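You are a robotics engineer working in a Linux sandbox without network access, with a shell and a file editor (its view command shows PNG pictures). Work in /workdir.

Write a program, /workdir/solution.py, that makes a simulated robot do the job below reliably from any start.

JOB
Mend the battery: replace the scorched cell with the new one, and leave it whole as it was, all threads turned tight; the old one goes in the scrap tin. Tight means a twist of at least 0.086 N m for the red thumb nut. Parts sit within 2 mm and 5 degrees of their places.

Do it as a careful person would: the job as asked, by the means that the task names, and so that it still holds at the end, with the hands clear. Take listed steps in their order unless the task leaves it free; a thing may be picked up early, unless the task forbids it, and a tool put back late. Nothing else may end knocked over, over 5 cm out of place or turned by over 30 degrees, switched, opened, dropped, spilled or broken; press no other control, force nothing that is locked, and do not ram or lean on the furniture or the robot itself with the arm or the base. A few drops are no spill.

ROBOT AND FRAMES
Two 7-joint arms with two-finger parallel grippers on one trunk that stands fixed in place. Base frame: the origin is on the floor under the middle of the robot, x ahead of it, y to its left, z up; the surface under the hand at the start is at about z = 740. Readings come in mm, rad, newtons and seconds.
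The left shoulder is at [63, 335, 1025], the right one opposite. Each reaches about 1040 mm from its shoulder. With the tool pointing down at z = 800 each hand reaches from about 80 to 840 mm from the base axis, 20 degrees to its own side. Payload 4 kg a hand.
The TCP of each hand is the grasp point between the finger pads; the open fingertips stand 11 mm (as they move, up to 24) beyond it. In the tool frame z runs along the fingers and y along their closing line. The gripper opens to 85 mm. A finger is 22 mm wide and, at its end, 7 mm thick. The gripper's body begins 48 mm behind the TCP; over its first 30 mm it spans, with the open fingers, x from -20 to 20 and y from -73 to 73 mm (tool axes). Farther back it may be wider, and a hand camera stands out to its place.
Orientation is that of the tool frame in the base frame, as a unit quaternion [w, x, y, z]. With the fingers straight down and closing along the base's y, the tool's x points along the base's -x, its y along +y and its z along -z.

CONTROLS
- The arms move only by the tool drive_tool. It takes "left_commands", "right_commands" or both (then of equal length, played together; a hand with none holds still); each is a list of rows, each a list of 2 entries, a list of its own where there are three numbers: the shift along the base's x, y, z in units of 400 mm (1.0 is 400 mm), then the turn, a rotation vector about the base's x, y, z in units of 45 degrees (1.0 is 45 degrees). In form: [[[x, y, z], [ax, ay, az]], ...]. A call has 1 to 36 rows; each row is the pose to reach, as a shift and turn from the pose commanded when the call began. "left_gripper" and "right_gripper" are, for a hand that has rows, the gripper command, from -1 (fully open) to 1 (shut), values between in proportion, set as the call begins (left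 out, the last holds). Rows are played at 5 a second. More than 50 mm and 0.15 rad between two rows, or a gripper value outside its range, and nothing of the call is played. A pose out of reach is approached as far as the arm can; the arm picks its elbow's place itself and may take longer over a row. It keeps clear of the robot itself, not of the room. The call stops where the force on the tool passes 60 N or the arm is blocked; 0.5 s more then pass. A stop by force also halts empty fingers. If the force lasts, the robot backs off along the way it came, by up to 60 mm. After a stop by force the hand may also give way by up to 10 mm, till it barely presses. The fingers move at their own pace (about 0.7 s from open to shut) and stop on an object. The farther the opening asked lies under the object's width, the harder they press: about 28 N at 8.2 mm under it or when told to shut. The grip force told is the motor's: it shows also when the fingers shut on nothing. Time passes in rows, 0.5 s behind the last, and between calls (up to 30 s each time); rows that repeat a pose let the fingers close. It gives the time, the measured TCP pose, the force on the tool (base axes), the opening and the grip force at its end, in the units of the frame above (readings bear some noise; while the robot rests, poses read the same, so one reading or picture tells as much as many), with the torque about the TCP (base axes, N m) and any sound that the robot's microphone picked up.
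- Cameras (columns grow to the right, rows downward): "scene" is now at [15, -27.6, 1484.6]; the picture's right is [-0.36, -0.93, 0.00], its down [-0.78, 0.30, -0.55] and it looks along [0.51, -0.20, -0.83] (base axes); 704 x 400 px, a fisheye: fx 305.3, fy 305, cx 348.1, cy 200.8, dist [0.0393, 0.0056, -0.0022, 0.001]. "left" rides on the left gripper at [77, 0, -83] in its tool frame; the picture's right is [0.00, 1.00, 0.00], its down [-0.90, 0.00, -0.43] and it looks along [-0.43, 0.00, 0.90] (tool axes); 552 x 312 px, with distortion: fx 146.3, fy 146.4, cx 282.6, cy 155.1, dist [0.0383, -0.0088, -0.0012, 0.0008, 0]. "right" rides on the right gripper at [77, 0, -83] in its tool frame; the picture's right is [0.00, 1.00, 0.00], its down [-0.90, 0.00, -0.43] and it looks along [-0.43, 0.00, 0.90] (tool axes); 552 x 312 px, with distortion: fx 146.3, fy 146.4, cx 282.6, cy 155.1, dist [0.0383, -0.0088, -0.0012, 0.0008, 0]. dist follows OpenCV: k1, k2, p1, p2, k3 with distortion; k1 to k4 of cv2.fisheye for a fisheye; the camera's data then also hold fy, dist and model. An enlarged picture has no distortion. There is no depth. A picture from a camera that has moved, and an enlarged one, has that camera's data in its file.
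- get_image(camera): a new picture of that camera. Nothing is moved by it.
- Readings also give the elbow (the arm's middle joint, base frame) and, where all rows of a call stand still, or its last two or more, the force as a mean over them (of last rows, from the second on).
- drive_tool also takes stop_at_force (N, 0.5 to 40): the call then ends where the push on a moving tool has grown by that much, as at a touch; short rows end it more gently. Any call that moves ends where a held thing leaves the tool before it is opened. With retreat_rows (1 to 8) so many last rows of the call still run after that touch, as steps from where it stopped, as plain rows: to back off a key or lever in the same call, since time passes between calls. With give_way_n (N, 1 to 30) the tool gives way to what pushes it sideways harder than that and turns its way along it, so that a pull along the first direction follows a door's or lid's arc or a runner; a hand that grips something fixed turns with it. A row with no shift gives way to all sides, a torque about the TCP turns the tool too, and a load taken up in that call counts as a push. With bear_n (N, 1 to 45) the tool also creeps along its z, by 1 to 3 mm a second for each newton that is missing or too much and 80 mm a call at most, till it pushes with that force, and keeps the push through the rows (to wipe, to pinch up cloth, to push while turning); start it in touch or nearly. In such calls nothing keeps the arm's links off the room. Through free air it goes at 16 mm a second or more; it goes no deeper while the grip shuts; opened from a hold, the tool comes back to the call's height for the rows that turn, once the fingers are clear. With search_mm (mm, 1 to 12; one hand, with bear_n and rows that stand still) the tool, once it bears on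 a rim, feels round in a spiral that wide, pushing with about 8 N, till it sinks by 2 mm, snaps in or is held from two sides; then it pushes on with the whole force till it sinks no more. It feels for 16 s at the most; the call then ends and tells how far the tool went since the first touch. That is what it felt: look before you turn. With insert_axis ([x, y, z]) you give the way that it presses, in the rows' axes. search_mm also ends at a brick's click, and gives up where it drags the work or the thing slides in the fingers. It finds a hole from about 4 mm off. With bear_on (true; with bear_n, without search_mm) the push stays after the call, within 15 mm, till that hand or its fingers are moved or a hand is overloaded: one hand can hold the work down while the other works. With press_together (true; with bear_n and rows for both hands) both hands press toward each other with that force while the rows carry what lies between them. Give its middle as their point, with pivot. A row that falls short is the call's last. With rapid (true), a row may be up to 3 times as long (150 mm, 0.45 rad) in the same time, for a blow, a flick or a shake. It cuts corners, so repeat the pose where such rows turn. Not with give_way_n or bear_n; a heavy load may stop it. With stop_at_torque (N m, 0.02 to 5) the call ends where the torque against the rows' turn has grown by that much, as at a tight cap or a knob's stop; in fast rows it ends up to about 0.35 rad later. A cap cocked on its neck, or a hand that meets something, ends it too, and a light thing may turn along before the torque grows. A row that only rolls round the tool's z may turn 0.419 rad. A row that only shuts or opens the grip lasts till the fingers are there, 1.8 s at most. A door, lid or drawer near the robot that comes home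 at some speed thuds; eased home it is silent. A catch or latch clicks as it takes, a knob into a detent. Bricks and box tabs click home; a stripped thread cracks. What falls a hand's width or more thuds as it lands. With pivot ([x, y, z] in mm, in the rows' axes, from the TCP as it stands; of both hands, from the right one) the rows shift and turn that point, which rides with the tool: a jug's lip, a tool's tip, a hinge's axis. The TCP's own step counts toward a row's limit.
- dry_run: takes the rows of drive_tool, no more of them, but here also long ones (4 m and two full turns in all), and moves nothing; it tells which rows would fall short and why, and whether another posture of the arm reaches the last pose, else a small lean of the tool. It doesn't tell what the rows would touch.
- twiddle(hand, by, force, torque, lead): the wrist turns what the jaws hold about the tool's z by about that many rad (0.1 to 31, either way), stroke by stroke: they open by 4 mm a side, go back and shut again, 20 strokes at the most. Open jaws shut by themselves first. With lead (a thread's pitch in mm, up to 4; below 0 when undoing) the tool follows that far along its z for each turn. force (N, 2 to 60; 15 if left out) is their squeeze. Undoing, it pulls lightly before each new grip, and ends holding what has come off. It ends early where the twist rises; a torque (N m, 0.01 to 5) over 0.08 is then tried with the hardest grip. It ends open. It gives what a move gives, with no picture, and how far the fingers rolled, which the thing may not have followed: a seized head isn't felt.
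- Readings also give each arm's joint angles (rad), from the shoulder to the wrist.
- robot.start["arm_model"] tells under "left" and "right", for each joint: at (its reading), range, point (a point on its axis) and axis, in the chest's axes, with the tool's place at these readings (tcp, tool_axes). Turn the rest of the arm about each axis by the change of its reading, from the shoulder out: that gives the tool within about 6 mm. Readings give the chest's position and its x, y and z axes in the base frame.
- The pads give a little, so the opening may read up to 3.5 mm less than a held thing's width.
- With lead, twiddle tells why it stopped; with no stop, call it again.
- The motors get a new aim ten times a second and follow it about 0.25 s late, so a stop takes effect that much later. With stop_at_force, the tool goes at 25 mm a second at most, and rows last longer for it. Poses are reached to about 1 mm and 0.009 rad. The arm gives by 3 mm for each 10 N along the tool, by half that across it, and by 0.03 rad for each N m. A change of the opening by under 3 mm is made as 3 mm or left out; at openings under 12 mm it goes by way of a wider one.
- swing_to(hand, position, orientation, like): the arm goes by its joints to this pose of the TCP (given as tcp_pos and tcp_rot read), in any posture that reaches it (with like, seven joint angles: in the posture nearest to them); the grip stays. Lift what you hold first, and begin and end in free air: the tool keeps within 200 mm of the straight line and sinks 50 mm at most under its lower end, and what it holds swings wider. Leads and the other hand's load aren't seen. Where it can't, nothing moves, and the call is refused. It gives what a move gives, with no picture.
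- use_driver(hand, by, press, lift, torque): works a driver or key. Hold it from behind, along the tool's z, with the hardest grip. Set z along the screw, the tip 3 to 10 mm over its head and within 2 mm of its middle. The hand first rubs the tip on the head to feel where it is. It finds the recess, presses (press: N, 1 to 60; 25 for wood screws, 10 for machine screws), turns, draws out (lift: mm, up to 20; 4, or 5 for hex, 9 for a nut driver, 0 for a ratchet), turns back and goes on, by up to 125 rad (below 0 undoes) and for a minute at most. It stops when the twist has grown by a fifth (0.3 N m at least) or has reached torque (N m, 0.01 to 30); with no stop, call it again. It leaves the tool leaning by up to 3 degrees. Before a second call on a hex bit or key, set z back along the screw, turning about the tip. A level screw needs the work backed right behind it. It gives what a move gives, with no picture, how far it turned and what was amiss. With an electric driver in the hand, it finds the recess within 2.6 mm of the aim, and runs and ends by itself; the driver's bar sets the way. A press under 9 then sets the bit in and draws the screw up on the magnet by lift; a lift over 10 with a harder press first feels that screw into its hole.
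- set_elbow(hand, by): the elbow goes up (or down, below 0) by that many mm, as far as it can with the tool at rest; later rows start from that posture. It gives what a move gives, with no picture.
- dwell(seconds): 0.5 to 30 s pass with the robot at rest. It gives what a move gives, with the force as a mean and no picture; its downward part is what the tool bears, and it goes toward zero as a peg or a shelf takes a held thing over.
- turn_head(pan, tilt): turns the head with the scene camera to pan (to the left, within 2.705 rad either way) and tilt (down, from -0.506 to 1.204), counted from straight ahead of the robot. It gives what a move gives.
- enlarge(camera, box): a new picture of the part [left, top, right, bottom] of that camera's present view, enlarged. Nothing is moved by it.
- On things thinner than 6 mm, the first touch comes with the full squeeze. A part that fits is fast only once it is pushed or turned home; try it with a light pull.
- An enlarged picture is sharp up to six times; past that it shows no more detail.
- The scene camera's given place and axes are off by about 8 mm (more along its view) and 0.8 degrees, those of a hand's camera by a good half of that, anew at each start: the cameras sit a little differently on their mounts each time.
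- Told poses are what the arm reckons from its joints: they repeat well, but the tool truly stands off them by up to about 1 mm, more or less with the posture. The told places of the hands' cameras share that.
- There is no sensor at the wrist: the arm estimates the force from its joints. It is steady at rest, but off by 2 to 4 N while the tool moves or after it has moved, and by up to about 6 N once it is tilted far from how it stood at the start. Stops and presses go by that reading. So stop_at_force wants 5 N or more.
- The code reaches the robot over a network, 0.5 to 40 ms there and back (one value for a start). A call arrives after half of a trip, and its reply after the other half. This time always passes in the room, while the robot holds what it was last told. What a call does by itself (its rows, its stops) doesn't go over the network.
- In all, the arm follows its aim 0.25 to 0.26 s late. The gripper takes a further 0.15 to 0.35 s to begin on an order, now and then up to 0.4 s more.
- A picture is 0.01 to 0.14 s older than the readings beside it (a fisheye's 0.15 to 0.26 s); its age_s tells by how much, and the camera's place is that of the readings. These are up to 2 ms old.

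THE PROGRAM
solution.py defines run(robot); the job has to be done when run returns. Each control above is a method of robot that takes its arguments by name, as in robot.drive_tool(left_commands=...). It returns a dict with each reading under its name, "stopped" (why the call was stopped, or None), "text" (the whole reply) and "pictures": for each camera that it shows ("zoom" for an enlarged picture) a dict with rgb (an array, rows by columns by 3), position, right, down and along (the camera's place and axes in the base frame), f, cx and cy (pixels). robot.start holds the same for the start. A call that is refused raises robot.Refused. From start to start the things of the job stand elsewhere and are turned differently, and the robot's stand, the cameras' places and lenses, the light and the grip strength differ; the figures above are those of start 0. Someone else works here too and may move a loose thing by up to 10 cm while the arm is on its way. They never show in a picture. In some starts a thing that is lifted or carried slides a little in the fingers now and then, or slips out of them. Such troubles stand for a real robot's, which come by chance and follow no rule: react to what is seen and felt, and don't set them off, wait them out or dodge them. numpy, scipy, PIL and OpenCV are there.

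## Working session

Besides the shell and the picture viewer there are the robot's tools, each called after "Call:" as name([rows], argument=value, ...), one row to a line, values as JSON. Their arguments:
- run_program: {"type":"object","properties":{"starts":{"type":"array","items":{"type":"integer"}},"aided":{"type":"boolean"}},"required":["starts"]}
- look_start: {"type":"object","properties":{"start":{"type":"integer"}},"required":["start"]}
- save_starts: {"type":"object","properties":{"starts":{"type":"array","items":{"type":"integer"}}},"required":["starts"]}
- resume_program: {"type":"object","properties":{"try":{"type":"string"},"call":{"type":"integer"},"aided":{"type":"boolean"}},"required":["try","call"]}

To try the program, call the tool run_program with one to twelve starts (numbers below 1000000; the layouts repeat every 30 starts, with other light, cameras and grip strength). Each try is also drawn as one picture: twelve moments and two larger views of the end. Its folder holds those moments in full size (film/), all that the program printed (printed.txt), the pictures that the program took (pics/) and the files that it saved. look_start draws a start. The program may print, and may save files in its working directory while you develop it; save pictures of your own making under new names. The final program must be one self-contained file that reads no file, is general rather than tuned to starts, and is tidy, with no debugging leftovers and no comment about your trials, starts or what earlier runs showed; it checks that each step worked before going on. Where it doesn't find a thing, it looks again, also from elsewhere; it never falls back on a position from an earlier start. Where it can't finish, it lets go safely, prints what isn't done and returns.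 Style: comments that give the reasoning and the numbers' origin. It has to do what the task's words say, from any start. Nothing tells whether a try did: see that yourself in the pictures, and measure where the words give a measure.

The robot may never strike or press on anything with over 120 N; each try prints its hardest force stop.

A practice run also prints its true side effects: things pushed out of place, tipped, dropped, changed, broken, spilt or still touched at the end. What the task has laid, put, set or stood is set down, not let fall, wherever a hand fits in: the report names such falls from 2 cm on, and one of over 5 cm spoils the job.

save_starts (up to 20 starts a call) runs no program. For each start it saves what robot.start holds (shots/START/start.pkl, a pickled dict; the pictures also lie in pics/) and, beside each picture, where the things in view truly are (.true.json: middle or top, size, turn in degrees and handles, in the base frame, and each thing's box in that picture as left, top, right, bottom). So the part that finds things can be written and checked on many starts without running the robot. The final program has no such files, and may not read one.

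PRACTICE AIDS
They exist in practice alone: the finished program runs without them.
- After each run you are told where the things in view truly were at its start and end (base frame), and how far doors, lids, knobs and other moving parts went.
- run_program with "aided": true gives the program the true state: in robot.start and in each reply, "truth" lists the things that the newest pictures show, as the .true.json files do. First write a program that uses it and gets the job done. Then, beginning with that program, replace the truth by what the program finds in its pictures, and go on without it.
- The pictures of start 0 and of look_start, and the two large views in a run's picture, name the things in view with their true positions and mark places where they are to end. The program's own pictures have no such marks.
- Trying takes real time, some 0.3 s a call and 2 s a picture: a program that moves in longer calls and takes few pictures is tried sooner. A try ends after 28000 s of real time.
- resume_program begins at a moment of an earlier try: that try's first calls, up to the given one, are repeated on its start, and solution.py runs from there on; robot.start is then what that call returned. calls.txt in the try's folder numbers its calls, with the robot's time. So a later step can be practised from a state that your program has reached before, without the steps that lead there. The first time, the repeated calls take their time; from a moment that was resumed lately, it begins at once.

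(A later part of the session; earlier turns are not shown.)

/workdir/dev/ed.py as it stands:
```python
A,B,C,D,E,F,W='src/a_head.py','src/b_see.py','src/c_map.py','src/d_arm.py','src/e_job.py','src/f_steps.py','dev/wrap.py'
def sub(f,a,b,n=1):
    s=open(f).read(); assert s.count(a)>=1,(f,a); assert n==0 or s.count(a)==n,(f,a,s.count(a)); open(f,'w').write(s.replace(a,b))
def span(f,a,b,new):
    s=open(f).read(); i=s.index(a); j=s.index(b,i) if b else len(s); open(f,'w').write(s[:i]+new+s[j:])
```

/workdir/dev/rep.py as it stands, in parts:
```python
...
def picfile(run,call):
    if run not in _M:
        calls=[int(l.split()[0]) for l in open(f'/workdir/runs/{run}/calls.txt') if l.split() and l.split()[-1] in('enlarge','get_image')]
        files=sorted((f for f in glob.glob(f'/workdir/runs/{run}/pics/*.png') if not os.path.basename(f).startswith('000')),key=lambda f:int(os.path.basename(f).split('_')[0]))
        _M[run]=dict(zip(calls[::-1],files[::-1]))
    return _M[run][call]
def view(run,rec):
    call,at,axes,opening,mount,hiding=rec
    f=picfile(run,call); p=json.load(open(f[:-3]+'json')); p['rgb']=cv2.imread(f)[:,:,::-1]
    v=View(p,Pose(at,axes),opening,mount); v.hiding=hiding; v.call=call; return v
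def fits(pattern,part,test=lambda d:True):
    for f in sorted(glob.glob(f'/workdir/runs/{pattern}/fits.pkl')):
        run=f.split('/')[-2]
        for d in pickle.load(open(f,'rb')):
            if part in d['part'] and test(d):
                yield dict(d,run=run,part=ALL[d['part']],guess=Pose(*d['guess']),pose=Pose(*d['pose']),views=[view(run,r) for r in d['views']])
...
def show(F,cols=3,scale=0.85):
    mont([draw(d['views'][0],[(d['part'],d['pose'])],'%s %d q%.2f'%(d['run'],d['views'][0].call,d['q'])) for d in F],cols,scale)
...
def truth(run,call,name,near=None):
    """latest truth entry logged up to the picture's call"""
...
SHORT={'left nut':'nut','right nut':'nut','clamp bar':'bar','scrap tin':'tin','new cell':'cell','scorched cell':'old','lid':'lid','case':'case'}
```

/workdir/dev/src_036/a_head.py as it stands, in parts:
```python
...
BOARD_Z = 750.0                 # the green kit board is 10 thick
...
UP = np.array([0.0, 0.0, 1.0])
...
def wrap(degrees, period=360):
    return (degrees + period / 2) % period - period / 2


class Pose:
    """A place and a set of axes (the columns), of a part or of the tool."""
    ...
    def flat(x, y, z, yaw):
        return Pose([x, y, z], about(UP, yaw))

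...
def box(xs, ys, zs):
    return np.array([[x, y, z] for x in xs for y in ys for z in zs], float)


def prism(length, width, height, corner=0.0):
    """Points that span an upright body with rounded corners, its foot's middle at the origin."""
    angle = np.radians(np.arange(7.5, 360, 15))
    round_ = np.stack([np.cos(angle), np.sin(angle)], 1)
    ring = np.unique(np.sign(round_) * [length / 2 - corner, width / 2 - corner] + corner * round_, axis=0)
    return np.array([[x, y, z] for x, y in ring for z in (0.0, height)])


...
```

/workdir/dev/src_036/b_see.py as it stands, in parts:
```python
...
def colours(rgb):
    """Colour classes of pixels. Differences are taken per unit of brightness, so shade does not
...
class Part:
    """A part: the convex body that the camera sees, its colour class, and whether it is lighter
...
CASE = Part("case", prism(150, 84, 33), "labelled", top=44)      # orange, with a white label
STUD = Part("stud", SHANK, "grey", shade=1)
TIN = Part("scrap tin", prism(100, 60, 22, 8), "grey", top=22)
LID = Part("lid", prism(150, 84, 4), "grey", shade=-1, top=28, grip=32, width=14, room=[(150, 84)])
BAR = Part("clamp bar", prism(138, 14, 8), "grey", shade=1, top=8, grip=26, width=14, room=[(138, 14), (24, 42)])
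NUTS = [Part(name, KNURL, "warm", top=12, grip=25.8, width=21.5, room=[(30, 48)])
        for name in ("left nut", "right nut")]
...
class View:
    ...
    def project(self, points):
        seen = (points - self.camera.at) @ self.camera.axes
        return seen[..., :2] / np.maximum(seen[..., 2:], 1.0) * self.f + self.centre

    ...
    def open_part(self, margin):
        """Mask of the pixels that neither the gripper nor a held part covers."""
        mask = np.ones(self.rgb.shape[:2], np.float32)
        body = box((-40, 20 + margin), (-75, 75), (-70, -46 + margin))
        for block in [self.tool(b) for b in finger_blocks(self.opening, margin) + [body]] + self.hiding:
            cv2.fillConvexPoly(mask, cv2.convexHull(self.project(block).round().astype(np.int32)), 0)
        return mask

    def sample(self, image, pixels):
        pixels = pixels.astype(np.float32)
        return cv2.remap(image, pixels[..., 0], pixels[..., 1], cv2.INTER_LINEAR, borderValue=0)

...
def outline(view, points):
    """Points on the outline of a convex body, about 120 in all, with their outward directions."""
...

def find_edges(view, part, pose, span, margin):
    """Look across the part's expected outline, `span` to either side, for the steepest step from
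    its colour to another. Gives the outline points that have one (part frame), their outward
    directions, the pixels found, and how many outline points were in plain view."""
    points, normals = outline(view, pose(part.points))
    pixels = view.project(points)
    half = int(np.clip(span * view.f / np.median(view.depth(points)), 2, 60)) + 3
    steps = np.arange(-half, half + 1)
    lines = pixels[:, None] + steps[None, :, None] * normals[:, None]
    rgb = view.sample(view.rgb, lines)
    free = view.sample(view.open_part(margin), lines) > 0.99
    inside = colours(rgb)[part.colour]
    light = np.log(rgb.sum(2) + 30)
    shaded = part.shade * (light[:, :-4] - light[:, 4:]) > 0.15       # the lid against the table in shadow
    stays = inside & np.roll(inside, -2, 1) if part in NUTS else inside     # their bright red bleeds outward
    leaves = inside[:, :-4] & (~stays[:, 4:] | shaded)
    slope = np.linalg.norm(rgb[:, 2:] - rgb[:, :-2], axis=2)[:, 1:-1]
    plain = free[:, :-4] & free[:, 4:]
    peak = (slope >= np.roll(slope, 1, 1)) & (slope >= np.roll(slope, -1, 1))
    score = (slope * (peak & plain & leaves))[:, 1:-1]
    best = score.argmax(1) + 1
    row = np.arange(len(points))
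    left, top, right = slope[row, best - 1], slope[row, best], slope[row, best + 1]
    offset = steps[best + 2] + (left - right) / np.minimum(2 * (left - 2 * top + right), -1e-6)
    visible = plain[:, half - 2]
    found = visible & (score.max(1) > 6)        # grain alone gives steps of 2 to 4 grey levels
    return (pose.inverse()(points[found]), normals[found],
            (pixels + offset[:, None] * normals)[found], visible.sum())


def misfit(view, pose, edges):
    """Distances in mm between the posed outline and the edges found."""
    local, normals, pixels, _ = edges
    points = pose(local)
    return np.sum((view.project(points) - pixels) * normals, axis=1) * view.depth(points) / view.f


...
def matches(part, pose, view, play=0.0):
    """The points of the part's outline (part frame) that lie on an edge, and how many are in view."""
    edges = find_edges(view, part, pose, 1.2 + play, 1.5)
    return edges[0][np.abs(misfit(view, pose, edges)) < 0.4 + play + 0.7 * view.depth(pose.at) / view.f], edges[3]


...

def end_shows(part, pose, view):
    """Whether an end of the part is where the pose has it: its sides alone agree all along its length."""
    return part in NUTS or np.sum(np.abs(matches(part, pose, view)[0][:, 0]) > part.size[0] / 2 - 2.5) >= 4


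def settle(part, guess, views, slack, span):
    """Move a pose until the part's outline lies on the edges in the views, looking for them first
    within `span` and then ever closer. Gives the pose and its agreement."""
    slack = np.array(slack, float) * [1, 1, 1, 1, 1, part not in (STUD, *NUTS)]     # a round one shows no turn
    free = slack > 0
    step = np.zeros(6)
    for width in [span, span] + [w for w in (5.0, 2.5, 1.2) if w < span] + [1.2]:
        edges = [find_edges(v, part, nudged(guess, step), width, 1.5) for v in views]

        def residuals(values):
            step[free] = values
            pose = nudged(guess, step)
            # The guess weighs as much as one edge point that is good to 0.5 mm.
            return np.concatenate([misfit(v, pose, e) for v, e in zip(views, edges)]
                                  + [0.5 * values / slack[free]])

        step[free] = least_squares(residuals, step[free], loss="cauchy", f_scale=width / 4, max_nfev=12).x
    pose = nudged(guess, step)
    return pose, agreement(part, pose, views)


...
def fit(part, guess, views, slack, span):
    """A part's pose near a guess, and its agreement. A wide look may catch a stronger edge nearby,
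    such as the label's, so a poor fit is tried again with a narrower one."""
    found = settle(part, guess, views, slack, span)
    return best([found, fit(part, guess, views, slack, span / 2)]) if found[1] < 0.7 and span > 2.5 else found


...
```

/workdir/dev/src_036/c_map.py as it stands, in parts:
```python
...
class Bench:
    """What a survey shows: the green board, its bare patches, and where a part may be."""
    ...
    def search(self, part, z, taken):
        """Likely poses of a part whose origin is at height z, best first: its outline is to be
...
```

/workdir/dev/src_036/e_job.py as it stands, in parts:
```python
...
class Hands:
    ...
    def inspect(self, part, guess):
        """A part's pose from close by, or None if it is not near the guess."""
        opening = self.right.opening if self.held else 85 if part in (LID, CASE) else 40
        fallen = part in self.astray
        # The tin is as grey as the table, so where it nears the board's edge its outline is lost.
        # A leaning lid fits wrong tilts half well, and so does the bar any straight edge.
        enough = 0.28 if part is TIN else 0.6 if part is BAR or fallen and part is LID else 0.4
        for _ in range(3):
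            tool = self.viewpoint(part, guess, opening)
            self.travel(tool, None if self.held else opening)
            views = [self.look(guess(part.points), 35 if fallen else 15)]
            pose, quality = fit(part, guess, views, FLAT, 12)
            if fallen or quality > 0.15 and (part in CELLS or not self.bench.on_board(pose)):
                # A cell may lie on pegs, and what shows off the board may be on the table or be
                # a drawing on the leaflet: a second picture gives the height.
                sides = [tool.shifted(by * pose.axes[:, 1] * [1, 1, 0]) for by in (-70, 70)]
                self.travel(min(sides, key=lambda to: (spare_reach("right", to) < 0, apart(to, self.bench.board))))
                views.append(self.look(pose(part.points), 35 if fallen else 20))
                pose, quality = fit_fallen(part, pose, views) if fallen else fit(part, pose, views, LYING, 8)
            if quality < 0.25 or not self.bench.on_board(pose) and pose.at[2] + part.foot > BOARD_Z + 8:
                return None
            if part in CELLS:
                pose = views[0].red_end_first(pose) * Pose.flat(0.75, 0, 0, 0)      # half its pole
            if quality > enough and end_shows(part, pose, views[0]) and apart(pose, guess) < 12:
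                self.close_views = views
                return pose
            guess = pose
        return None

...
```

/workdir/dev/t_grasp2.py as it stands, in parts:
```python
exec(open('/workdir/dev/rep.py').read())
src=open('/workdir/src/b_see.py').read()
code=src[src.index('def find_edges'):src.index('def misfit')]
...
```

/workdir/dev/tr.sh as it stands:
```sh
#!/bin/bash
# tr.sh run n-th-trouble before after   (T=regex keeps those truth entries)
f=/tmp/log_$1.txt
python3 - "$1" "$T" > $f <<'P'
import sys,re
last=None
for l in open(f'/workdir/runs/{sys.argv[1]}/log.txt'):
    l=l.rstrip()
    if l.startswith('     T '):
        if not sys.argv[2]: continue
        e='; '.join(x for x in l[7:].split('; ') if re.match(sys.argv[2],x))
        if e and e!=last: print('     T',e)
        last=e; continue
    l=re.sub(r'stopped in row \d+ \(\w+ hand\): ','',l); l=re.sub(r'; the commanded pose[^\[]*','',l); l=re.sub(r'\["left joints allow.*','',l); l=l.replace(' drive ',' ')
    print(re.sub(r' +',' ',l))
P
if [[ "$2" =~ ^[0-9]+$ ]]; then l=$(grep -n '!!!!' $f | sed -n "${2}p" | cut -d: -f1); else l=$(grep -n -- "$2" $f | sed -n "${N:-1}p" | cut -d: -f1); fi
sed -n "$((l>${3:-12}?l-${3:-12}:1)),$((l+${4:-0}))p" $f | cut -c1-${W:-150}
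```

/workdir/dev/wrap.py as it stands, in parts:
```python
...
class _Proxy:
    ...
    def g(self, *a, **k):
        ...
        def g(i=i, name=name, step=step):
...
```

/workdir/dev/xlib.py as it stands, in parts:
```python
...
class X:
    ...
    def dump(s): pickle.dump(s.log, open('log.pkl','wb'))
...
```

View /workdir/v/a.png

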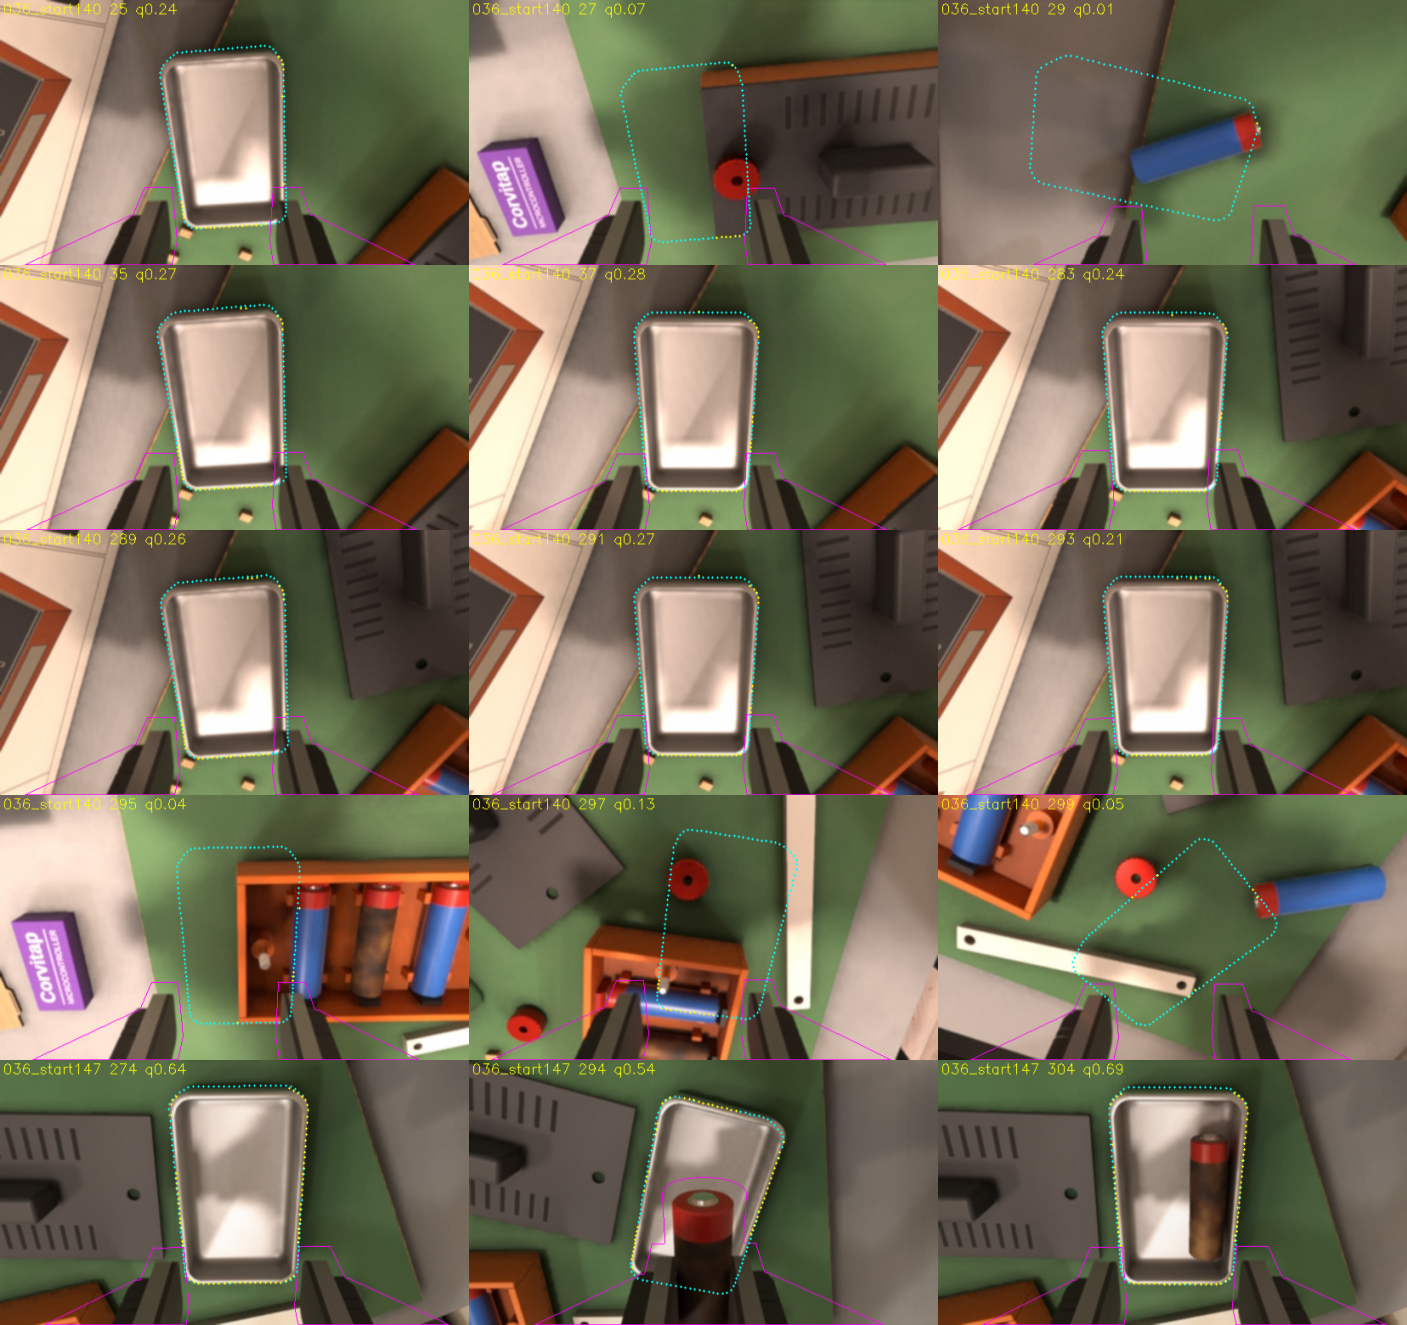

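```bash
cd /workdir && python3 - <<'E'
import json,glob
for t in json.load(open(sorted(glob.glob('/workdir/shots/*/pics/*scene*.true.json'))[0])):
    if 'tin' in str(t.get('name') if isinstance(t,dict) else t): print(t)
E
cat > /tmp/s.py <<'E'
exec(open('/workdir/dev/rep.py').read())
F=list(fits('036_start140','tin'))
G=[F[4],[d for d in F if d['views'][0].call==341][0],[d for d in F if d['views'][0].call==356][0],list(fits('036_start147','tin'))[1]]
ims=[]
for d in G:
    v=d['views'][0]; im=cv2.imread(picfile(d['run'],v.call)); im=cv2.resize(im,None,fx=2.2,fy=2.2,interpolation=cv2.INTER_CUBIC)
    e=find_edges(v,TIN,d['pose'],4,1.5)
    for u in v.project(outline(v,d['pose'](TIN.points))[0]): cv2.circle(im,tuple(int(a) for a in ((u+.5)*2.2-.5).round()),1,(255,255,0),-1)
    for u in e[2]: cv2.circle(im,tuple(int(a) for a in ((u+.5)*2.2-.5).round()),1,(0,0,255),-1)
    c=int(v.project(d['pose'].at)[0]*2.2); c=np.clip(c,300,im.shape[1]-300); ims.append(cv2.resize(im[:,c-300:c+300],(600,686)))
cv2.imwrite('/workdir/v/a.png',np.vstack([np.hstack(ims[:2]),np.hstack(ims[2:])]))
E
python3 /tmp/s.py
```

```text
(no output)
```

View /workdir/v/a.png

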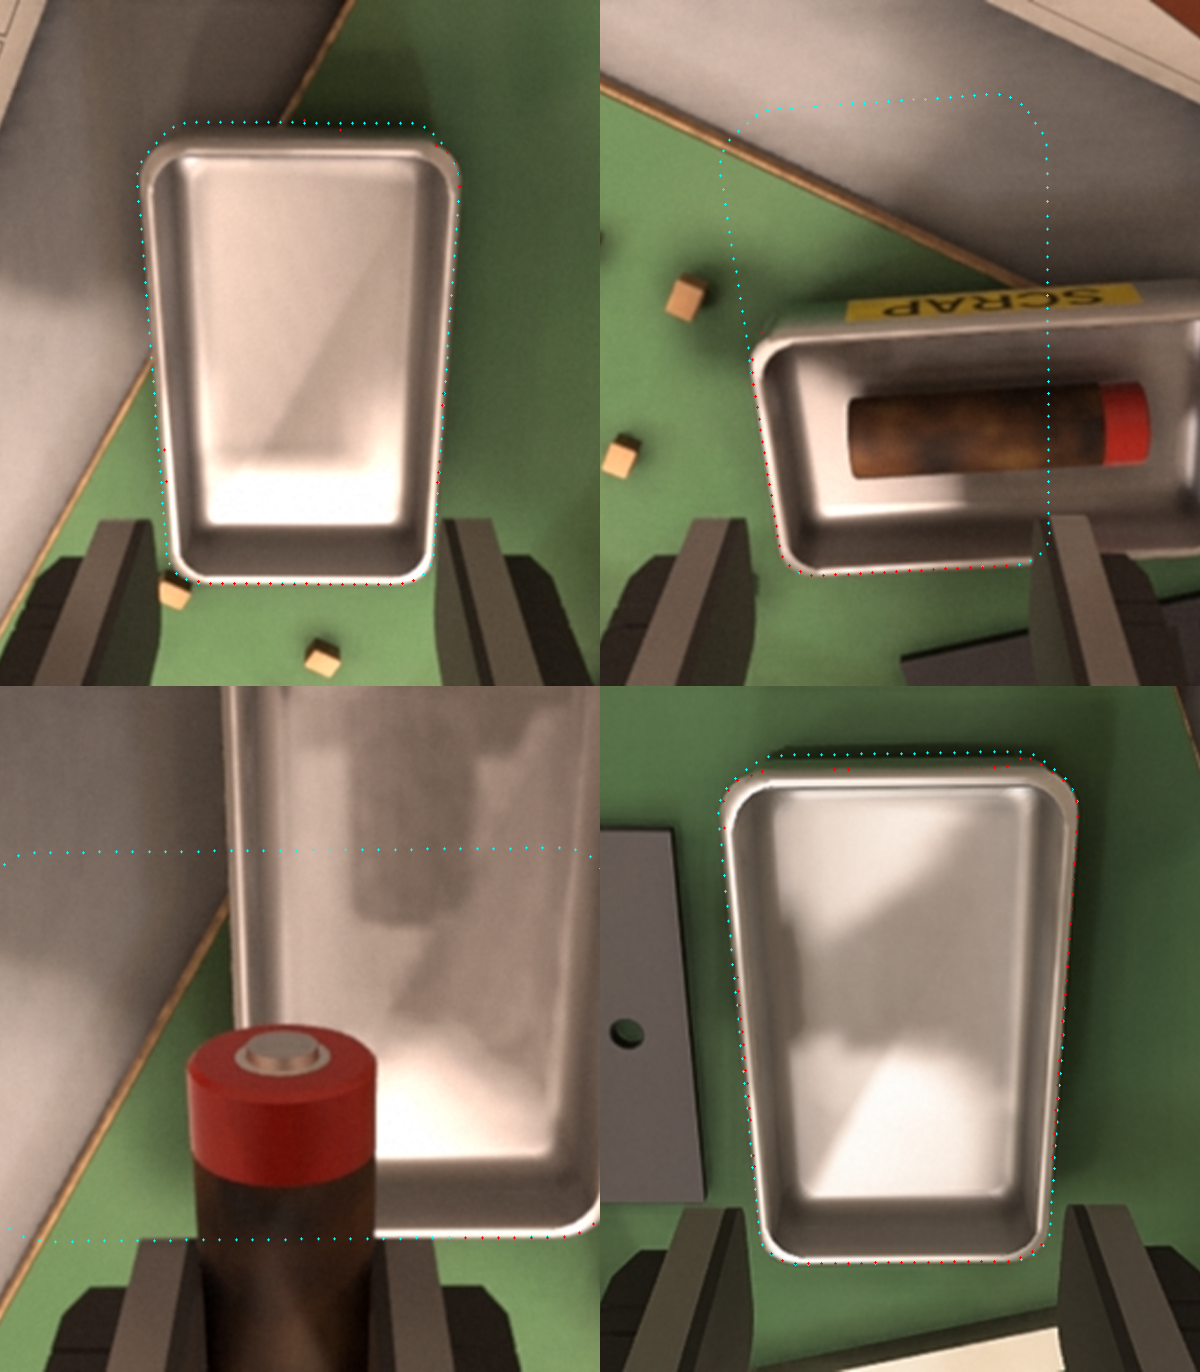

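```bash
cd /workdir && cat > /tmp/tin.py <<'E'
import sys
from multiprocessing import Pool
exec(open('/workdir/dev/rep.py').read())
src=open('/workdir/src/b_see.py').read()
fe=src[src.index('def find_edges'):src.index('def misfit')]
narrow=fe.replace('shaded = part.shade *','shaded = part.shade * (span<3) *')
full=prism(100,60,22,8); rim=prism(100,60,0,8)+[0,0,22]
V=[(fe,0,full),(narrow,1,full),(narrow,1,rim),(fe,1,rim),(fe,1,full)]
def work(run):
    out=[]
    for d in fits(run,'tin'):
        res=[]
        for code,shade,pts in V:
            exec(code,globals()); TIN.shade=shade; TIN.points=pts
            p,q=fit(TIN,d['guess'],d['views'],d['slack'],d['span'])
            v=d['views'][0]; px=v.project(p(box(np.linspace(-45,45,19),np.linspace(-25,25,11),(22,))))[None]
            ok=v.sample(v.open_part(1.5),px)>.99; g=colours(v.sample(v.rgb,px))['green'][ok].mean() if ok.any() else 1
            res.append((p.at,p.yaw,q,g,end_shows(TIN,p,v)))
        t=truth(run,d['views'][0].call,'tin',d['pose'].at)
        out.append((run,d['views'][0].call,bool(d['views'][0].hiding),res,t))
    return out
runs=[f.split('/')[-2] for f in sorted(glob.glob('/workdir/runs/03[0-6]*/fits.pkl'))]
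cv2.setNumThreads(1)
with Pool(2) as P: R=sum(P.map(work,runs,1),[])
pickle.dump(R,open('/tmp/tin.pkl','wb')); print(len(R))
E
time OMP_NUM_THREADS=1 OPENBLAS_NUM_THREADS=1 python3 /tmp/tin.py; cat > /tmp/tin2.py <<'E'
import pickle,numpy as np
R=pickle.load(open('/tmp/tin.pkl','rb'))
w=lambda a:(a+90)%180-90
def err(r,k): return 99 if r[4] is None else np.linalg.norm(r[4][:2]-r[3][k][0][:2])+0.5*abs(w(r[4][3]-r[3][k][1]))
for held in (False,True):
  L=[r for r in R if r[2]==held]; n=len(L[0][3])
  good=[r for r in L if min(err(r,k) for k in range(n))<8]; bad=[r for r in L if min(err(r,k) for k in range(n))>=8]
  print('held',held,len(good),len(bad))
  for k in range(n):
    q=np.sort([r[3][k][2] for r in good]); e=np.sort([err(r,k) for r in good]); g=np.sort([r[3][k][3] for r in good])
    print(k,'q',q[:6].round(2),'p10 %.2f med %.2f'%(q[len(q)//10],np.median(q)),'err med %.1f'%np.median(e),e[-4:].round(1),'green',g[-2:].round(2),'noend',sum(not r[3][k][4] for r in good),'\n    bad',[(round(float(r[3][k][2]),2),round(float(r[3][k][3]),2)) for r in sorted(bad,key=lambda r:-r[3][k][2])[:7]])
E
python3 /tmp/tin2.py
```

```text
311
held False 173 11
0 q [0.21 0.23 0.24 0.24 0.24 0.25] p10 0.32 med 0.56 err med 1.4 [4.  4.  4.2 4.3] green [0. 0.] noend 2 
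    bad [(0.34, 0.15), (0.31, 0.15), (0.3, 0.15), (0.3, 0.14), (0.29, 0.14), (0.29, 0.23), (0.13, 0.48)]
1 q [0.5  0.54 0.54 0.55 0.55 0.55] p10 0.60 med 0.69 err med 1.4 [5.2 5.2 5.4 5.4] green [0.   0.01] noend 0 
    bad [(0.41, 0.23), (0.35, 0.15), (0.32, 0.15), (0.32, 0.15), (0.31, 0.15), (0.3, 0.14), (0.13, 0.48)]
2 q [0.56 0.57 0.65 0.65 0.66 0.66] p10 0.71 med 0.84 err med 1.2 [2.7 2.9 3.  4.3] green [0. 0.] noend 0 
    bad [(0.45, 0.23), (0.35, 0.15), (0.33, 0.15), (0.32, 0.14), (0.32, 0.14), (0.31, 0.14), (0.18, 0.31)]
3 q [0.54 0.55 0.65 0.65 0.66 0.66] p10 0.70 med 0.84 err med 1.2 [2.6 2.9 2.9 5.8] green [0.   0.03] noend 0 
    bad [(0.45, 0.23), (0.35, 0.15), (0.33, 0.15), (0.32, 0.14), (0.32, 0.14), (0.32, 0.14), (0.3, 0.56)]
4 q [0.52 0.53 0.53 0.53 0.55 0.55] p10 0.60 med 0.69 err med 1.7 [5.2 5.2 5.4 5.4] green [0.03 0.03] noend 0 
    bad [(0.4, 0.23), (0.35, 0.15), (0.32, 0.15), (0.32, 0.15), (0.32, 0.61), (0.31, 0.15), (0.3, 0.14)]
held True 79 48
0 q [0.1  0.11 0.12 0.12 0.12 0.12] p10 0.12 med 0.50 err med 1.7 [4.3 4.3 4.8 5.8] green [0.03 0.04] noend 0 
    bad [(0.3, 0.8), (0.28, 0.77), (0.26, 0.3), (0.25, 0.29), (0.25, 0.33), (0.25, 0.3), (0.21, 0.27)]
1 q [0.32 0.51 0.52 0.53 0.54 0.55] p10 0.57 med 0.67 err med 2.3 [5.7 5.8 5.9 7.8] green [0.04 0.05] noend 0 
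    bad [(0.38, 0.3), (0.37, 0.35), (0.37, 0.31), (0.36, 0.31), (0.35, 0.78), (0.35, 0.79), (0.3, 0.65)]
2 q [0.55 0.57 0.67 0.68 0.69 0.69] p10 0.71 med 0.82 err med 1.4 [2.6 3.6 4.1 4.4] green [0. 0.] noend 0 
    bad [(0.35, 0.61), (0.34, 0.68), (0.34, 0.23), (0.34, 0.26), (0.33, 0.24), (0.33, 0.25), (0.33, 0.24)]
3 q [0.52 0.55 0.67 0.68 0.68 0.69] p10 0.71 med 0.83 err med 1.3 [2.3 2.4 2.6 2.8] green [0. 0.] noend 0 
    bad [(0.4, 0.47), (0.4, 0.71), (0.38, 0.29), (0.38, 0.43), (0.37, 0.74), (0.36, 0.45), (0.35, 0.43)]
4 q [0.38 0.48 0.51 0.51 0.52 0.54] p10 0.57 med 0.69 err med 3.6 [7.1 7.7 7.9 9.2] green [0.07 0.08] noend 0 
    bad [(0.39, 0.41), (0.38, 0.3), (0.38, 0.82), (0.35, 0.39), (0.33, 0.88), (0.3, 0.65), (0.29, 0.37)]
real	1m36.248s
user	2m29.933s
sys	0m0.701s
```

```bash
cd /workdir && cat > /tmp/e5.py <<'E'
exec(open('dev/ed.py').read())
sub(B,'''TIN = Part("scrap tin", prism(100, 60, 22, 8), "grey", top=22)''','''TIN = Part("scrap tin", prism(100, 60, 0, 8) + 22 * UP, "grey", shade=1, top=22)     # its rim: the walls mirror''')
E
python3 /tmp/e5.py; cat > /tmp/s.py <<'E'
exec(open('/workdir/dev/rep.py').read())
R=pickle.load(open('/tmp/tin.pkl','rb'))
w=lambda a:(a+90)%180-90
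def err(r,k): return 99 if r[4] is None else np.linalg.norm(r[4][:2]-r[3][k][0][:2])+0.5*abs(w(r[4][3]-r[3][k][1]))
good=sorted([r for r in R if err(r,3)<8],key=lambda r:r[3][3][2])[:6]; bad=sorted([r for r in R if err(r,3)>=8],key=lambda r:-r[3][3][2])[:3]
F=[]
for r in good+bad:
    d=next(fits(r[0],'tin',lambda d:d['views'][0][0]==r[1])); d['pose'],d['q']=fit(TIN,d['guess'],d['views'],d['slack'],d['span']); F.append(d)
show(F,3,0.85)
E
python3 /tmp/s.py
```

```text
(no output)
```

View /workdir/v/a.png

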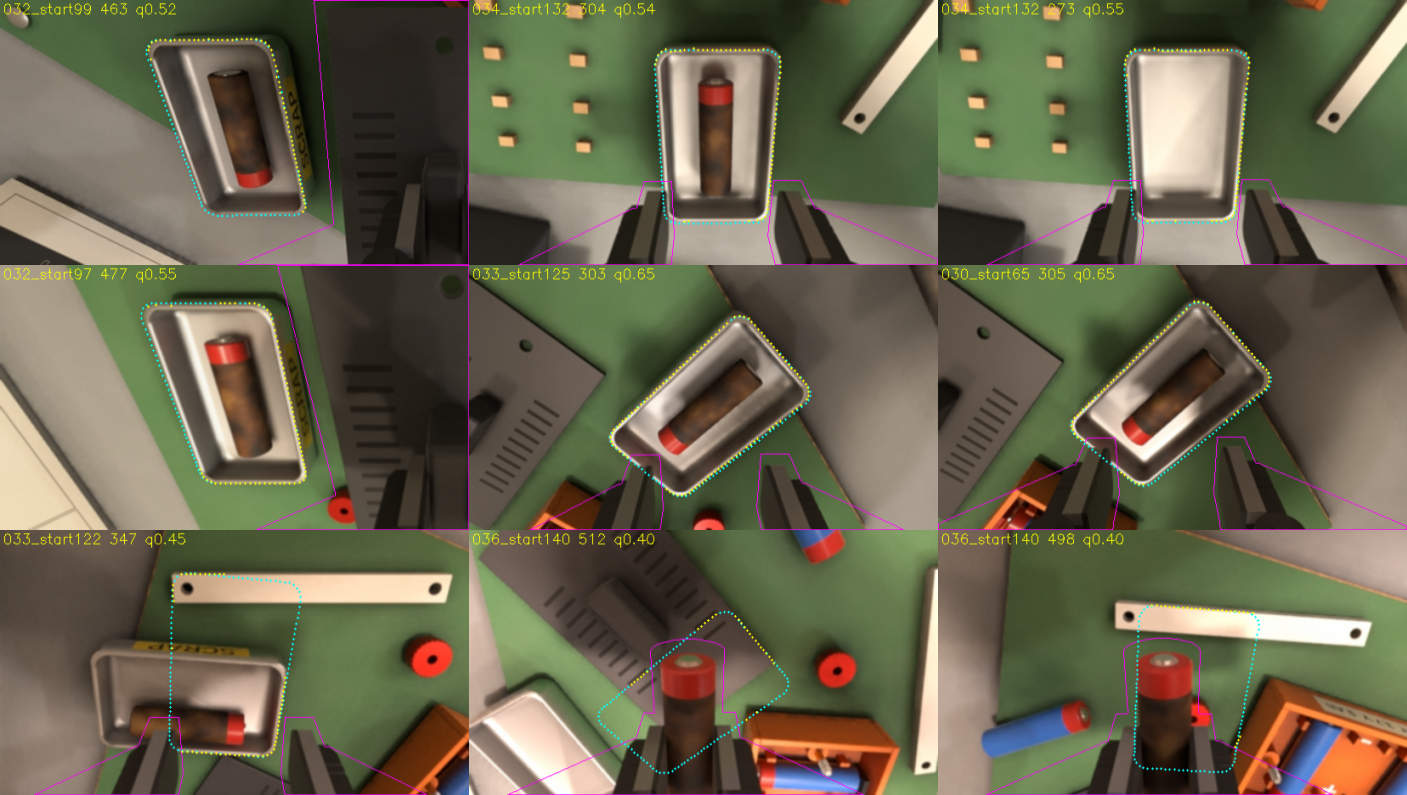

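```bash
cd /workdir && cat > /tmp/solid.py <<'E'
exec(open('/workdir/dev/rep.py').read())
from collections import defaultdict
def green(part,pose,view):
    pixels=view.project(pose(part.middle+(part.points-part.middle)*np.linspace(0.2,0.8,4)[:,None,None]))
    seen=view.sample(view.open_part(1.5),pixels)>0.99
    return np.sum(colours(view.sample(view.rgb,pixels))['green']&seen)/max(seen.sum(),1)
G=defaultdict(list)
for d in fits('03[0-6]*','',lambda d:d['span']==12 and d['part']!='board' and (d['q']>0.3 or 'tin' in d['part'])):
    part=d['part']; v=d['views'][0]
    if part is TIN: d['pose'],d['q']=fit(TIN,d['guess'],d['views'],d['slack'],d['span'])
    t=truth(d['run'],v.call,SHORT[part.name],d['pose'].at)
    ok=t is not None and np.linalg.norm(t[:2]-d['pose'].at[:2])<7
    G[part.name.split()[-1],bool(ok)].append((round(float(green(part,d['pose'],v)),2),round(float(d['q']),2),d['run'][:3]+d['run'][9:],v.call))
for k,L in sorted(G.items()):
    print(k,len(L),sorted(L,reverse=True)[:5] if k[1] else sorted(l for l in L if l[1]>0.35)[:8])
E
python3 /tmp/solid.py
```

```text
('bar', False) 3 [(0.0, 0.49, '036142', 355), (0.0, 0.53, '036142', 357), (0.0, 0.93, '036142', 352)]
('bar', True) 77 [(0.0, 1.0, '036147', 365), (0.0, 1.0, '036146', 347), (0.0, 1.0, '036145', 386), (0.0, 1.0, '036144', 344), (0.0, 1.0, '036143', 343)]
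('case', True) 264 [(0.0, 1.0, '036144', 353), (0.0, 1.0, '036144', 256), (0.0, 1.0, '036143', 352), (0.0, 1.0, '036141', 358), (0.0, 1.0, '036141', 276)]
('cell', False) 2 [(0.0, 0.62, '036142', 27)]
('cell', True) 136 [(0.01, 0.65, '034138', 27), (0.0, 0.97, '033122', 238), (0.0, 0.97, '03299', 334), (0.0, 0.97, '03299', 27), (0.0, 0.97, '03199', 351)]
('lid', False) 90 [(0.0, 0.36, '03199', 495), (0.0, 0.38, '03199', 545), (0.0, 0.38, '032118', 259), (0.0, 0.4, '031118', 259), (0.0, 0.41, '032118', 255), (0.0, 0.47, '03192', 467), (0.0, 0.47, '033120', 719), (0.0, 0.49, '03299', 431)]
('lid', True) 434 [(0.22, 0.45, '033120', 637), (0.17, 0.35, '033120', 707), (0.15, 0.44, '033120', 614), (0.11, 0.56, '033120', 937), (0.11, 0.56, '033120', 738)]
('nut', False) 4 [(0.0, 0.36, '03085', 485), (0.0, 0.4, '03085', 483), (0.0, 0.41, '03085', 487), (0.0, 0.43, '03085', 483)]
('nut', True) 235 [(0.0, 0.97, '036143', 137), (0.0, 0.97, '033124', 138), (0.0, 0.96, '036145', 137), (0.0, 0.96, '036143', 37), (0.0, 0.94, '036139', 138)]
('tin', False) 59 [(0.25, 0.38, '036140', 528), (0.3, 0.45, '033122', 347), (0.54, 0.38, '036140', 382), (0.57, 0.36, '036140', 577), (0.66, 0.4, '036140', 498), (0.67, 0.37, '036140', 561), (0.72, 0.4, '036140', 512)]
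('tin', True) 252 [(0.0, 1.0, '036146', 303), (0.0, 1.0, '036146', 273), (0.0, 1.0, '034120', 303), (0.0, 1.0, '034120', 273), (0.0, 1.0, '034120', 26)]
```

```bash
cd /workdir && cat > /tmp/e6.py <<'E'
exec(open('dev/ed.py').read())
span(B,"def end_shows(","def settle(",'''def is_there(part, pose, view):
    """Chance edges agree with an outline too. So the board must not show through the part, and an
    end of it has to be where the pose has it: its sides alone agree all along its length."""
    inner = view.project(pose(part.middle + (part.points - part.middle) * np.linspace(0.2, 0.8, 4)[:, None, None]))
    seen = view.sample(view.open_part(1.5), inner) > 0.99
    if np.sum(colours(view.sample(view.rgb, inner))["green"] & seen) > 0.1 * seen.sum():
        return False
    return part in NUTS or np.sum(np.abs(matches(part, pose, view)[0][:, 0]) > part.size[0] / 2 - 2.5) >= 4


''')
sub(E,"end_shows(","is_there(",2)
sub(E,"""        # The tin is as grey as the table, so where it nears the board's edge its outline is lost.
""","")
sub(E,"enough = 0.28 if part is TIN else 0.6 if part is BAR or fallen and part is LID else 0.4","enough = 0.6 if part is BAR or fallen and part is LID else 0.35")
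E
python3 /tmp/e6.py; T='lid' dev/tr.sh 036_start133 1 9 0; echo; T='bar' dev/tr.sh 036_start142 1 9 26; echo; T='nut|lid' dev/tr.sh 036_start144 2 14 12
```

```text
 > find lid
 374 631s r 371.2 -330.0 856.4 y-172.5 t0.4 w84.7 F [ 1.3 -0.7 -0.1] j7 2 ey -358
 fit lid [375] 372.9 -329.8 750.0 y7.8 t0.0 d [1. 0.4 0. ] q0.92
 < find 372.9 -329.8 750.0 y7.8 t0.0
 > pick lid 372.9 -329.8 750.0 y7.8 t0.0 372.9 -329.8 782.0 y-172.2 t0.0 14
 376 633s r 374.2 -329.6 855.8 y-172.0 t0.3 w26.8 F [ 1.1 0. -0.5] j7 1 ey -357
     T lid 400 -342 764 y7 t0
 377 636s r 373.2 -330.4 801.8 y-172.5 t0.2 w26.8 F [0.7 0.3 1.2] j7 -2 ey -356 g9.0 STOP force
 378 637s r 373.2 -330.2 801.8 y-172.7 t0.4 w26.8 F [ 1.1 -0.7 0.3] j7 -2 ey -355 g9.0 STOP force
!!!! TROUBLE 378 pick something is in the fingers' way

 343 600s r 538.9 -533.8 854.8 y85.5 t0.3 w40.0 F [-1.2 -0.9 0. ] j7 -48 ey -344
 fit clamp bar [344] 539.2 -532.9 750.0 y-93.9 t0.0 d [-0.9 0.7 0. ] q1.00
 < find 539.2 -532.9 750.0 y-93.9 t0.0
 > pick clamp bar 539.2 -532.9 750.0 y-93.9 t0.0 539.2 -532.9 776.0 y86.1 t0.0 14
 345 602s r 539.2 -532.5 856.6 y86.2 t0.3 w26.9 F [-1.7 2.2 0.1] j7 -48 ey -341
     T bar 528 -570 754 y-93 t0
 346 605s r 538.7 -532.8 785.8 y86.1 t0.1 w26.9 F [ 0.1 -0.7 -0.6] j7 -44 ey -355 g9.0
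 347 607s r 539.9 -533.0 781.5 y86.1 t0.1 w27.2 F [-1.2 0. 0.7] j7 -44 ey -356 g9.0 STOP force
 348 608s r 540.0 -533.1 781.5 y86.1 t0.1 w27.2 F [-2.5 -0.9 0.3] j7 -44 ey -357 g9.0 STOP force
!!!! TROUBLE 348 pick something is in the fingers' way
 349 609s r 540.0 -533.1 781.5 y86.1 t0.1 w27.2 F [-2.6 -0.9 0. ] j7 -44 ey -357
 350 611s r 540.3 -533.1 855.2 y86.1 t0.3 w26.9 F [ 0.2 -0.8 1.2] j7 -48 ey -346
==== 8 put on the clamp bar attempt 1 call 350 t 610.7
 > find clamp bar
 351 612s r 539.6 -532.7 856.6 y86.1 t0.3 w40.0 F [0.6 0. 0.8] j7 -48 ey -345
 fit clamp bar [352] 525.6 -623.1 750.0 y-93.2 t0.0 d [90.9 -7.4 0. ] q0.93
 353 614s r 519.7 -602.8 855.6 y26.6 t0.5 w40.0 F [ 1.2 1.8 -1. ] j7 -93 ey -360
 354 616s r set_e 519.3 -602.9 855.7 y26.7 t0.5 w40.0 F [-0.6 0.7 0. ] j7 -107 ey -419 ['right hand out of reach, approached as far as the arm can: ro
 fit clamp bar [355] 525.4 -626.8 750.0 y-93.3 t0.0 d [3.7 0. 0. ] q0.49
 356 617s r 519.6 -606.3 855.5 y11.7 t0.1 w40.0 F [-0.2 -0.2 0.3] j7 -120 ey -409
 fit clamp bar [357] 525.4 -627.5 750.0 y-93.3 t0.0 d [ 0.8 -0. 0. ] q0.53
 > survey
 358 620s r 438.0 -359.6 1020.4 y89.8 t0.2 w85.2 F [-0.1 0.1 -0.2] j7 -83 ey -328
 360 622s r 438.6 -500.9 1019.5 y90.1 t0.1 w85.2 F [1.3 0.8 0.2] j7 -60 ey -358
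 fit board [359, 361] 478.5 -460.4 750.0 y-3.0 t0.0 d [ 0.7 -1.9 0. ] q0.67
 362 625s r 530.7 -569.5 856.1 y85.2 t0.2 w40.5 F [-0.9 0.4 0.7] j7 -58 ey -419
 fit clamp bar [363] 528.2 -569.7 750.0 y-93.2 t0.0 d [-0.2 -1.8 0. ] q1.00
 < find 528.2 -569.7 750.0 y-93.2 t0.0
 > pick clamp bar 528.2 -569.7 750.0 y-93.2 t0.0 527.9 -575.7 776.0 y86.8 t0.0 14
 364 626s r 526.9 -575.4 856.2 y86.8 t0.1 w27.2 F [-0.7 0.6 -1.4] j7 -56 ey -424
 365 629s r 528.3 -576.1 786.0 y86.8 t0.1 w27.2 F [ 0.1 -1. 0.9] j7 -54 ey -438 g9.0
 366 631s r 527.4 -575.4 776.1 y86.8 t0.1 w27.2 F [1.3 0.1 0. ] j7 -54 ey -440 g9.0
 fit clamp bar [367] 529.0 -568.7 750.0 y-93.1 t0.0 d [-1.1 0.7 0. ] q1.00
     T bar 527 -570 754 y-93 t0
 368 633s r 527.4 -575.4 776.1 y86.8 t0.1 w13.9 F [ 1.3 -0.3 -0.1] j7 -54 ey -440
     T bar 528 -570 778 y-93 t0

     T lid 434 -417 797 y-65 t0; nut 408 -361 793 y111 t0; nut 464 -472 808 y160 t1
 503 927s r 462.7 -473.0 821.0 y-155.4 t0.4 w21.1 F [-0.9 1.1 1. ] j7 39 ey -434 g9.0
     T lid 434 -417 797 y-65 t0; nut 408 -361 793 y111 t0; nut 462 -473 805 y160 t0
 504 928s r 461.4 -473.3 817.9 y-155.4 t0.2 w21.1 F [0.1 0.8 0.9] j7 38 ey -432 g9.0
     T lid 436 -417 797 y-65 t0; nut 409 -362 793 y111 t0; nut 463 -474 798 y160 t0
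 505 930s r 462.4 -473.9 811.5 y-155.4 t0.0 w21.1 F [-0.6 -0.7 2.2] j7 38 ey -435 g9.0 STOP force
     T lid 436 -417 797 y-65 t0; nut 409 -362 793 y111 t0; nut 462 -473 798 y160 t1
 506 931s r 462.1 -473.5 811.7 y-155.4 t0.5 w21.1 F [-0.2 0.5 1.6] j7 38 ey -434 g9.0 STOP force
 < lower -2.3663462786770424
 off [-0.1 -0.3 -2.4]
     T lid 440 -415 797 y-70 t0; nut 418 -357 793 y106 t0; nut 462 -473 798 y-20 t0
 507 935s r 462.5 -473.2 811.8 y24.4 t0.1 w21.1 F [0.1 0.5 2.1] j7 -100 ey -294
 > thread_holds right nut
 fit lid [508] 433.2 -414.9 783.0 y-63.6 t0.0 d [-3. -1.7 0. ] q0.39
!!!! TROUBLE 508 thread_holds the lid does not show beside the nut
 509 937s r 462.0 -474.1 810.8 y24.5 t0.3 w30.0 F [0.6 1. 0.6] j7 -100 ey -296
 510 938s r 462.0 -474.1 810.8 y24.5 t0.3 w30.0 F [0.5 0.8 0.3] j7 -100 ey -296
 511 939s r 462.6 -473.9 855.6 y24.5 t0.3 w30.0 F [ 0. -1.2 -0.6] j7 -104 ey -287
==== 11 screw on the right nut attempt 2 call 511 t 938.8
 > find case
 512 942s r 435.4 -417.1 856.1 y115.5 t0.2 w84.8 F [-0.7 -0.2 -0.4] j7 -37 ey -324
 fit lid [513] 440.9 -414.7 783.0 y-69.9 t0.0 d [0.1 5.3 0. ] q0.79
 < find 440.9 -414.7 750.0 y-69.9 t0.0
 514 943s r 462.4 -472.8 856.1 y110.1 t0.2 w40.5 F [-0.2 0.9 -1.1] j7 -34 ey -348
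 fit right nut [515] 462.8 -473.3 791.5 y-69.9 t0.0 d [0.6 0.5 0. ] q0.92
 > tighten right nut
 516 946s r 462.6 -472.7 855.2 y-154.8 t0.2 w32.3 F [-1.1 -0.7 -0.1] j7 43 ey -411
```

```bash
cd /workdir && cat > /tmp/ts.py <<'E'
exec(open('/workdir/dev/rep.py').read())
from multiprocessing import Pool
from collections import Counter
def work(run):
    out=[]
    L=list(fits(run,'board'))
    for d in [L[1]]+L[5:6]+[d for d in L if len(d['views'])==3][:1]:
        b=Bench(d['views']); call=d['views'][-1].call
        t=truth(run,call+6,'tin'); c=truth(run,call+6,'case')
        if t is None: continue
        res=[]
        for mid in (11,16,22):
            TIN.middle=np.array([0,0,mid])
            P=b.search(TIN,BOARD_Z,{CASE:Pose.flat(c[0],c[1],750,c[3])})
            E=[(np.linalg.norm(p.at[:2]-t[:2]),min(abs(wrap(p.yaw-t[3],180)),abs(wrap(p.yaw-t[3]-0,180)))) for p in P]
            k=[i for i,e in enumerate(E) if e[0]<15 and e[1]<20]
            res.append((k[0],round(E[k[0]][0]),round(E[k[0]][1])) if k else (9,round(min(e[0] for e in E)),0))
        out.append((run,call,len(d['views']),res))
    return out
runs=[f.split('/')[-2] for f in sorted(glob.glob('/workdir/runs/03[0-46]*/fits.pkl'))]
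cv2.setNumThreads(1)
with Pool(2) as P: R=sum(P.map(work,runs,1),[])
for k in range(3): print(Counter(r[3][k][0] for r in R),np.mean([r[3][k][1] for r in R if r[3][k][0]<9]),np.mean([r[3][k][2] for r in R if r[3][k][0]<9]))
for r in R:
    if any(x[0]==9 for x in r[3]): print(r)
E
time OMP_NUM_THREADS=1 OPENBLAS_NUM_THREADS=1 python3 /tmp/ts.py
```

```text
Counter({0: 121}) 2.4132231404958677 2.1735537190082646
Counter({0: 121}) 2.2644628099173554 2.3140495867768593
Counter({0: 121}) 3.049586776859504 2.3801652892561984
real	2m36.000s
user	4m46.068s
sys	0m8.048s
```

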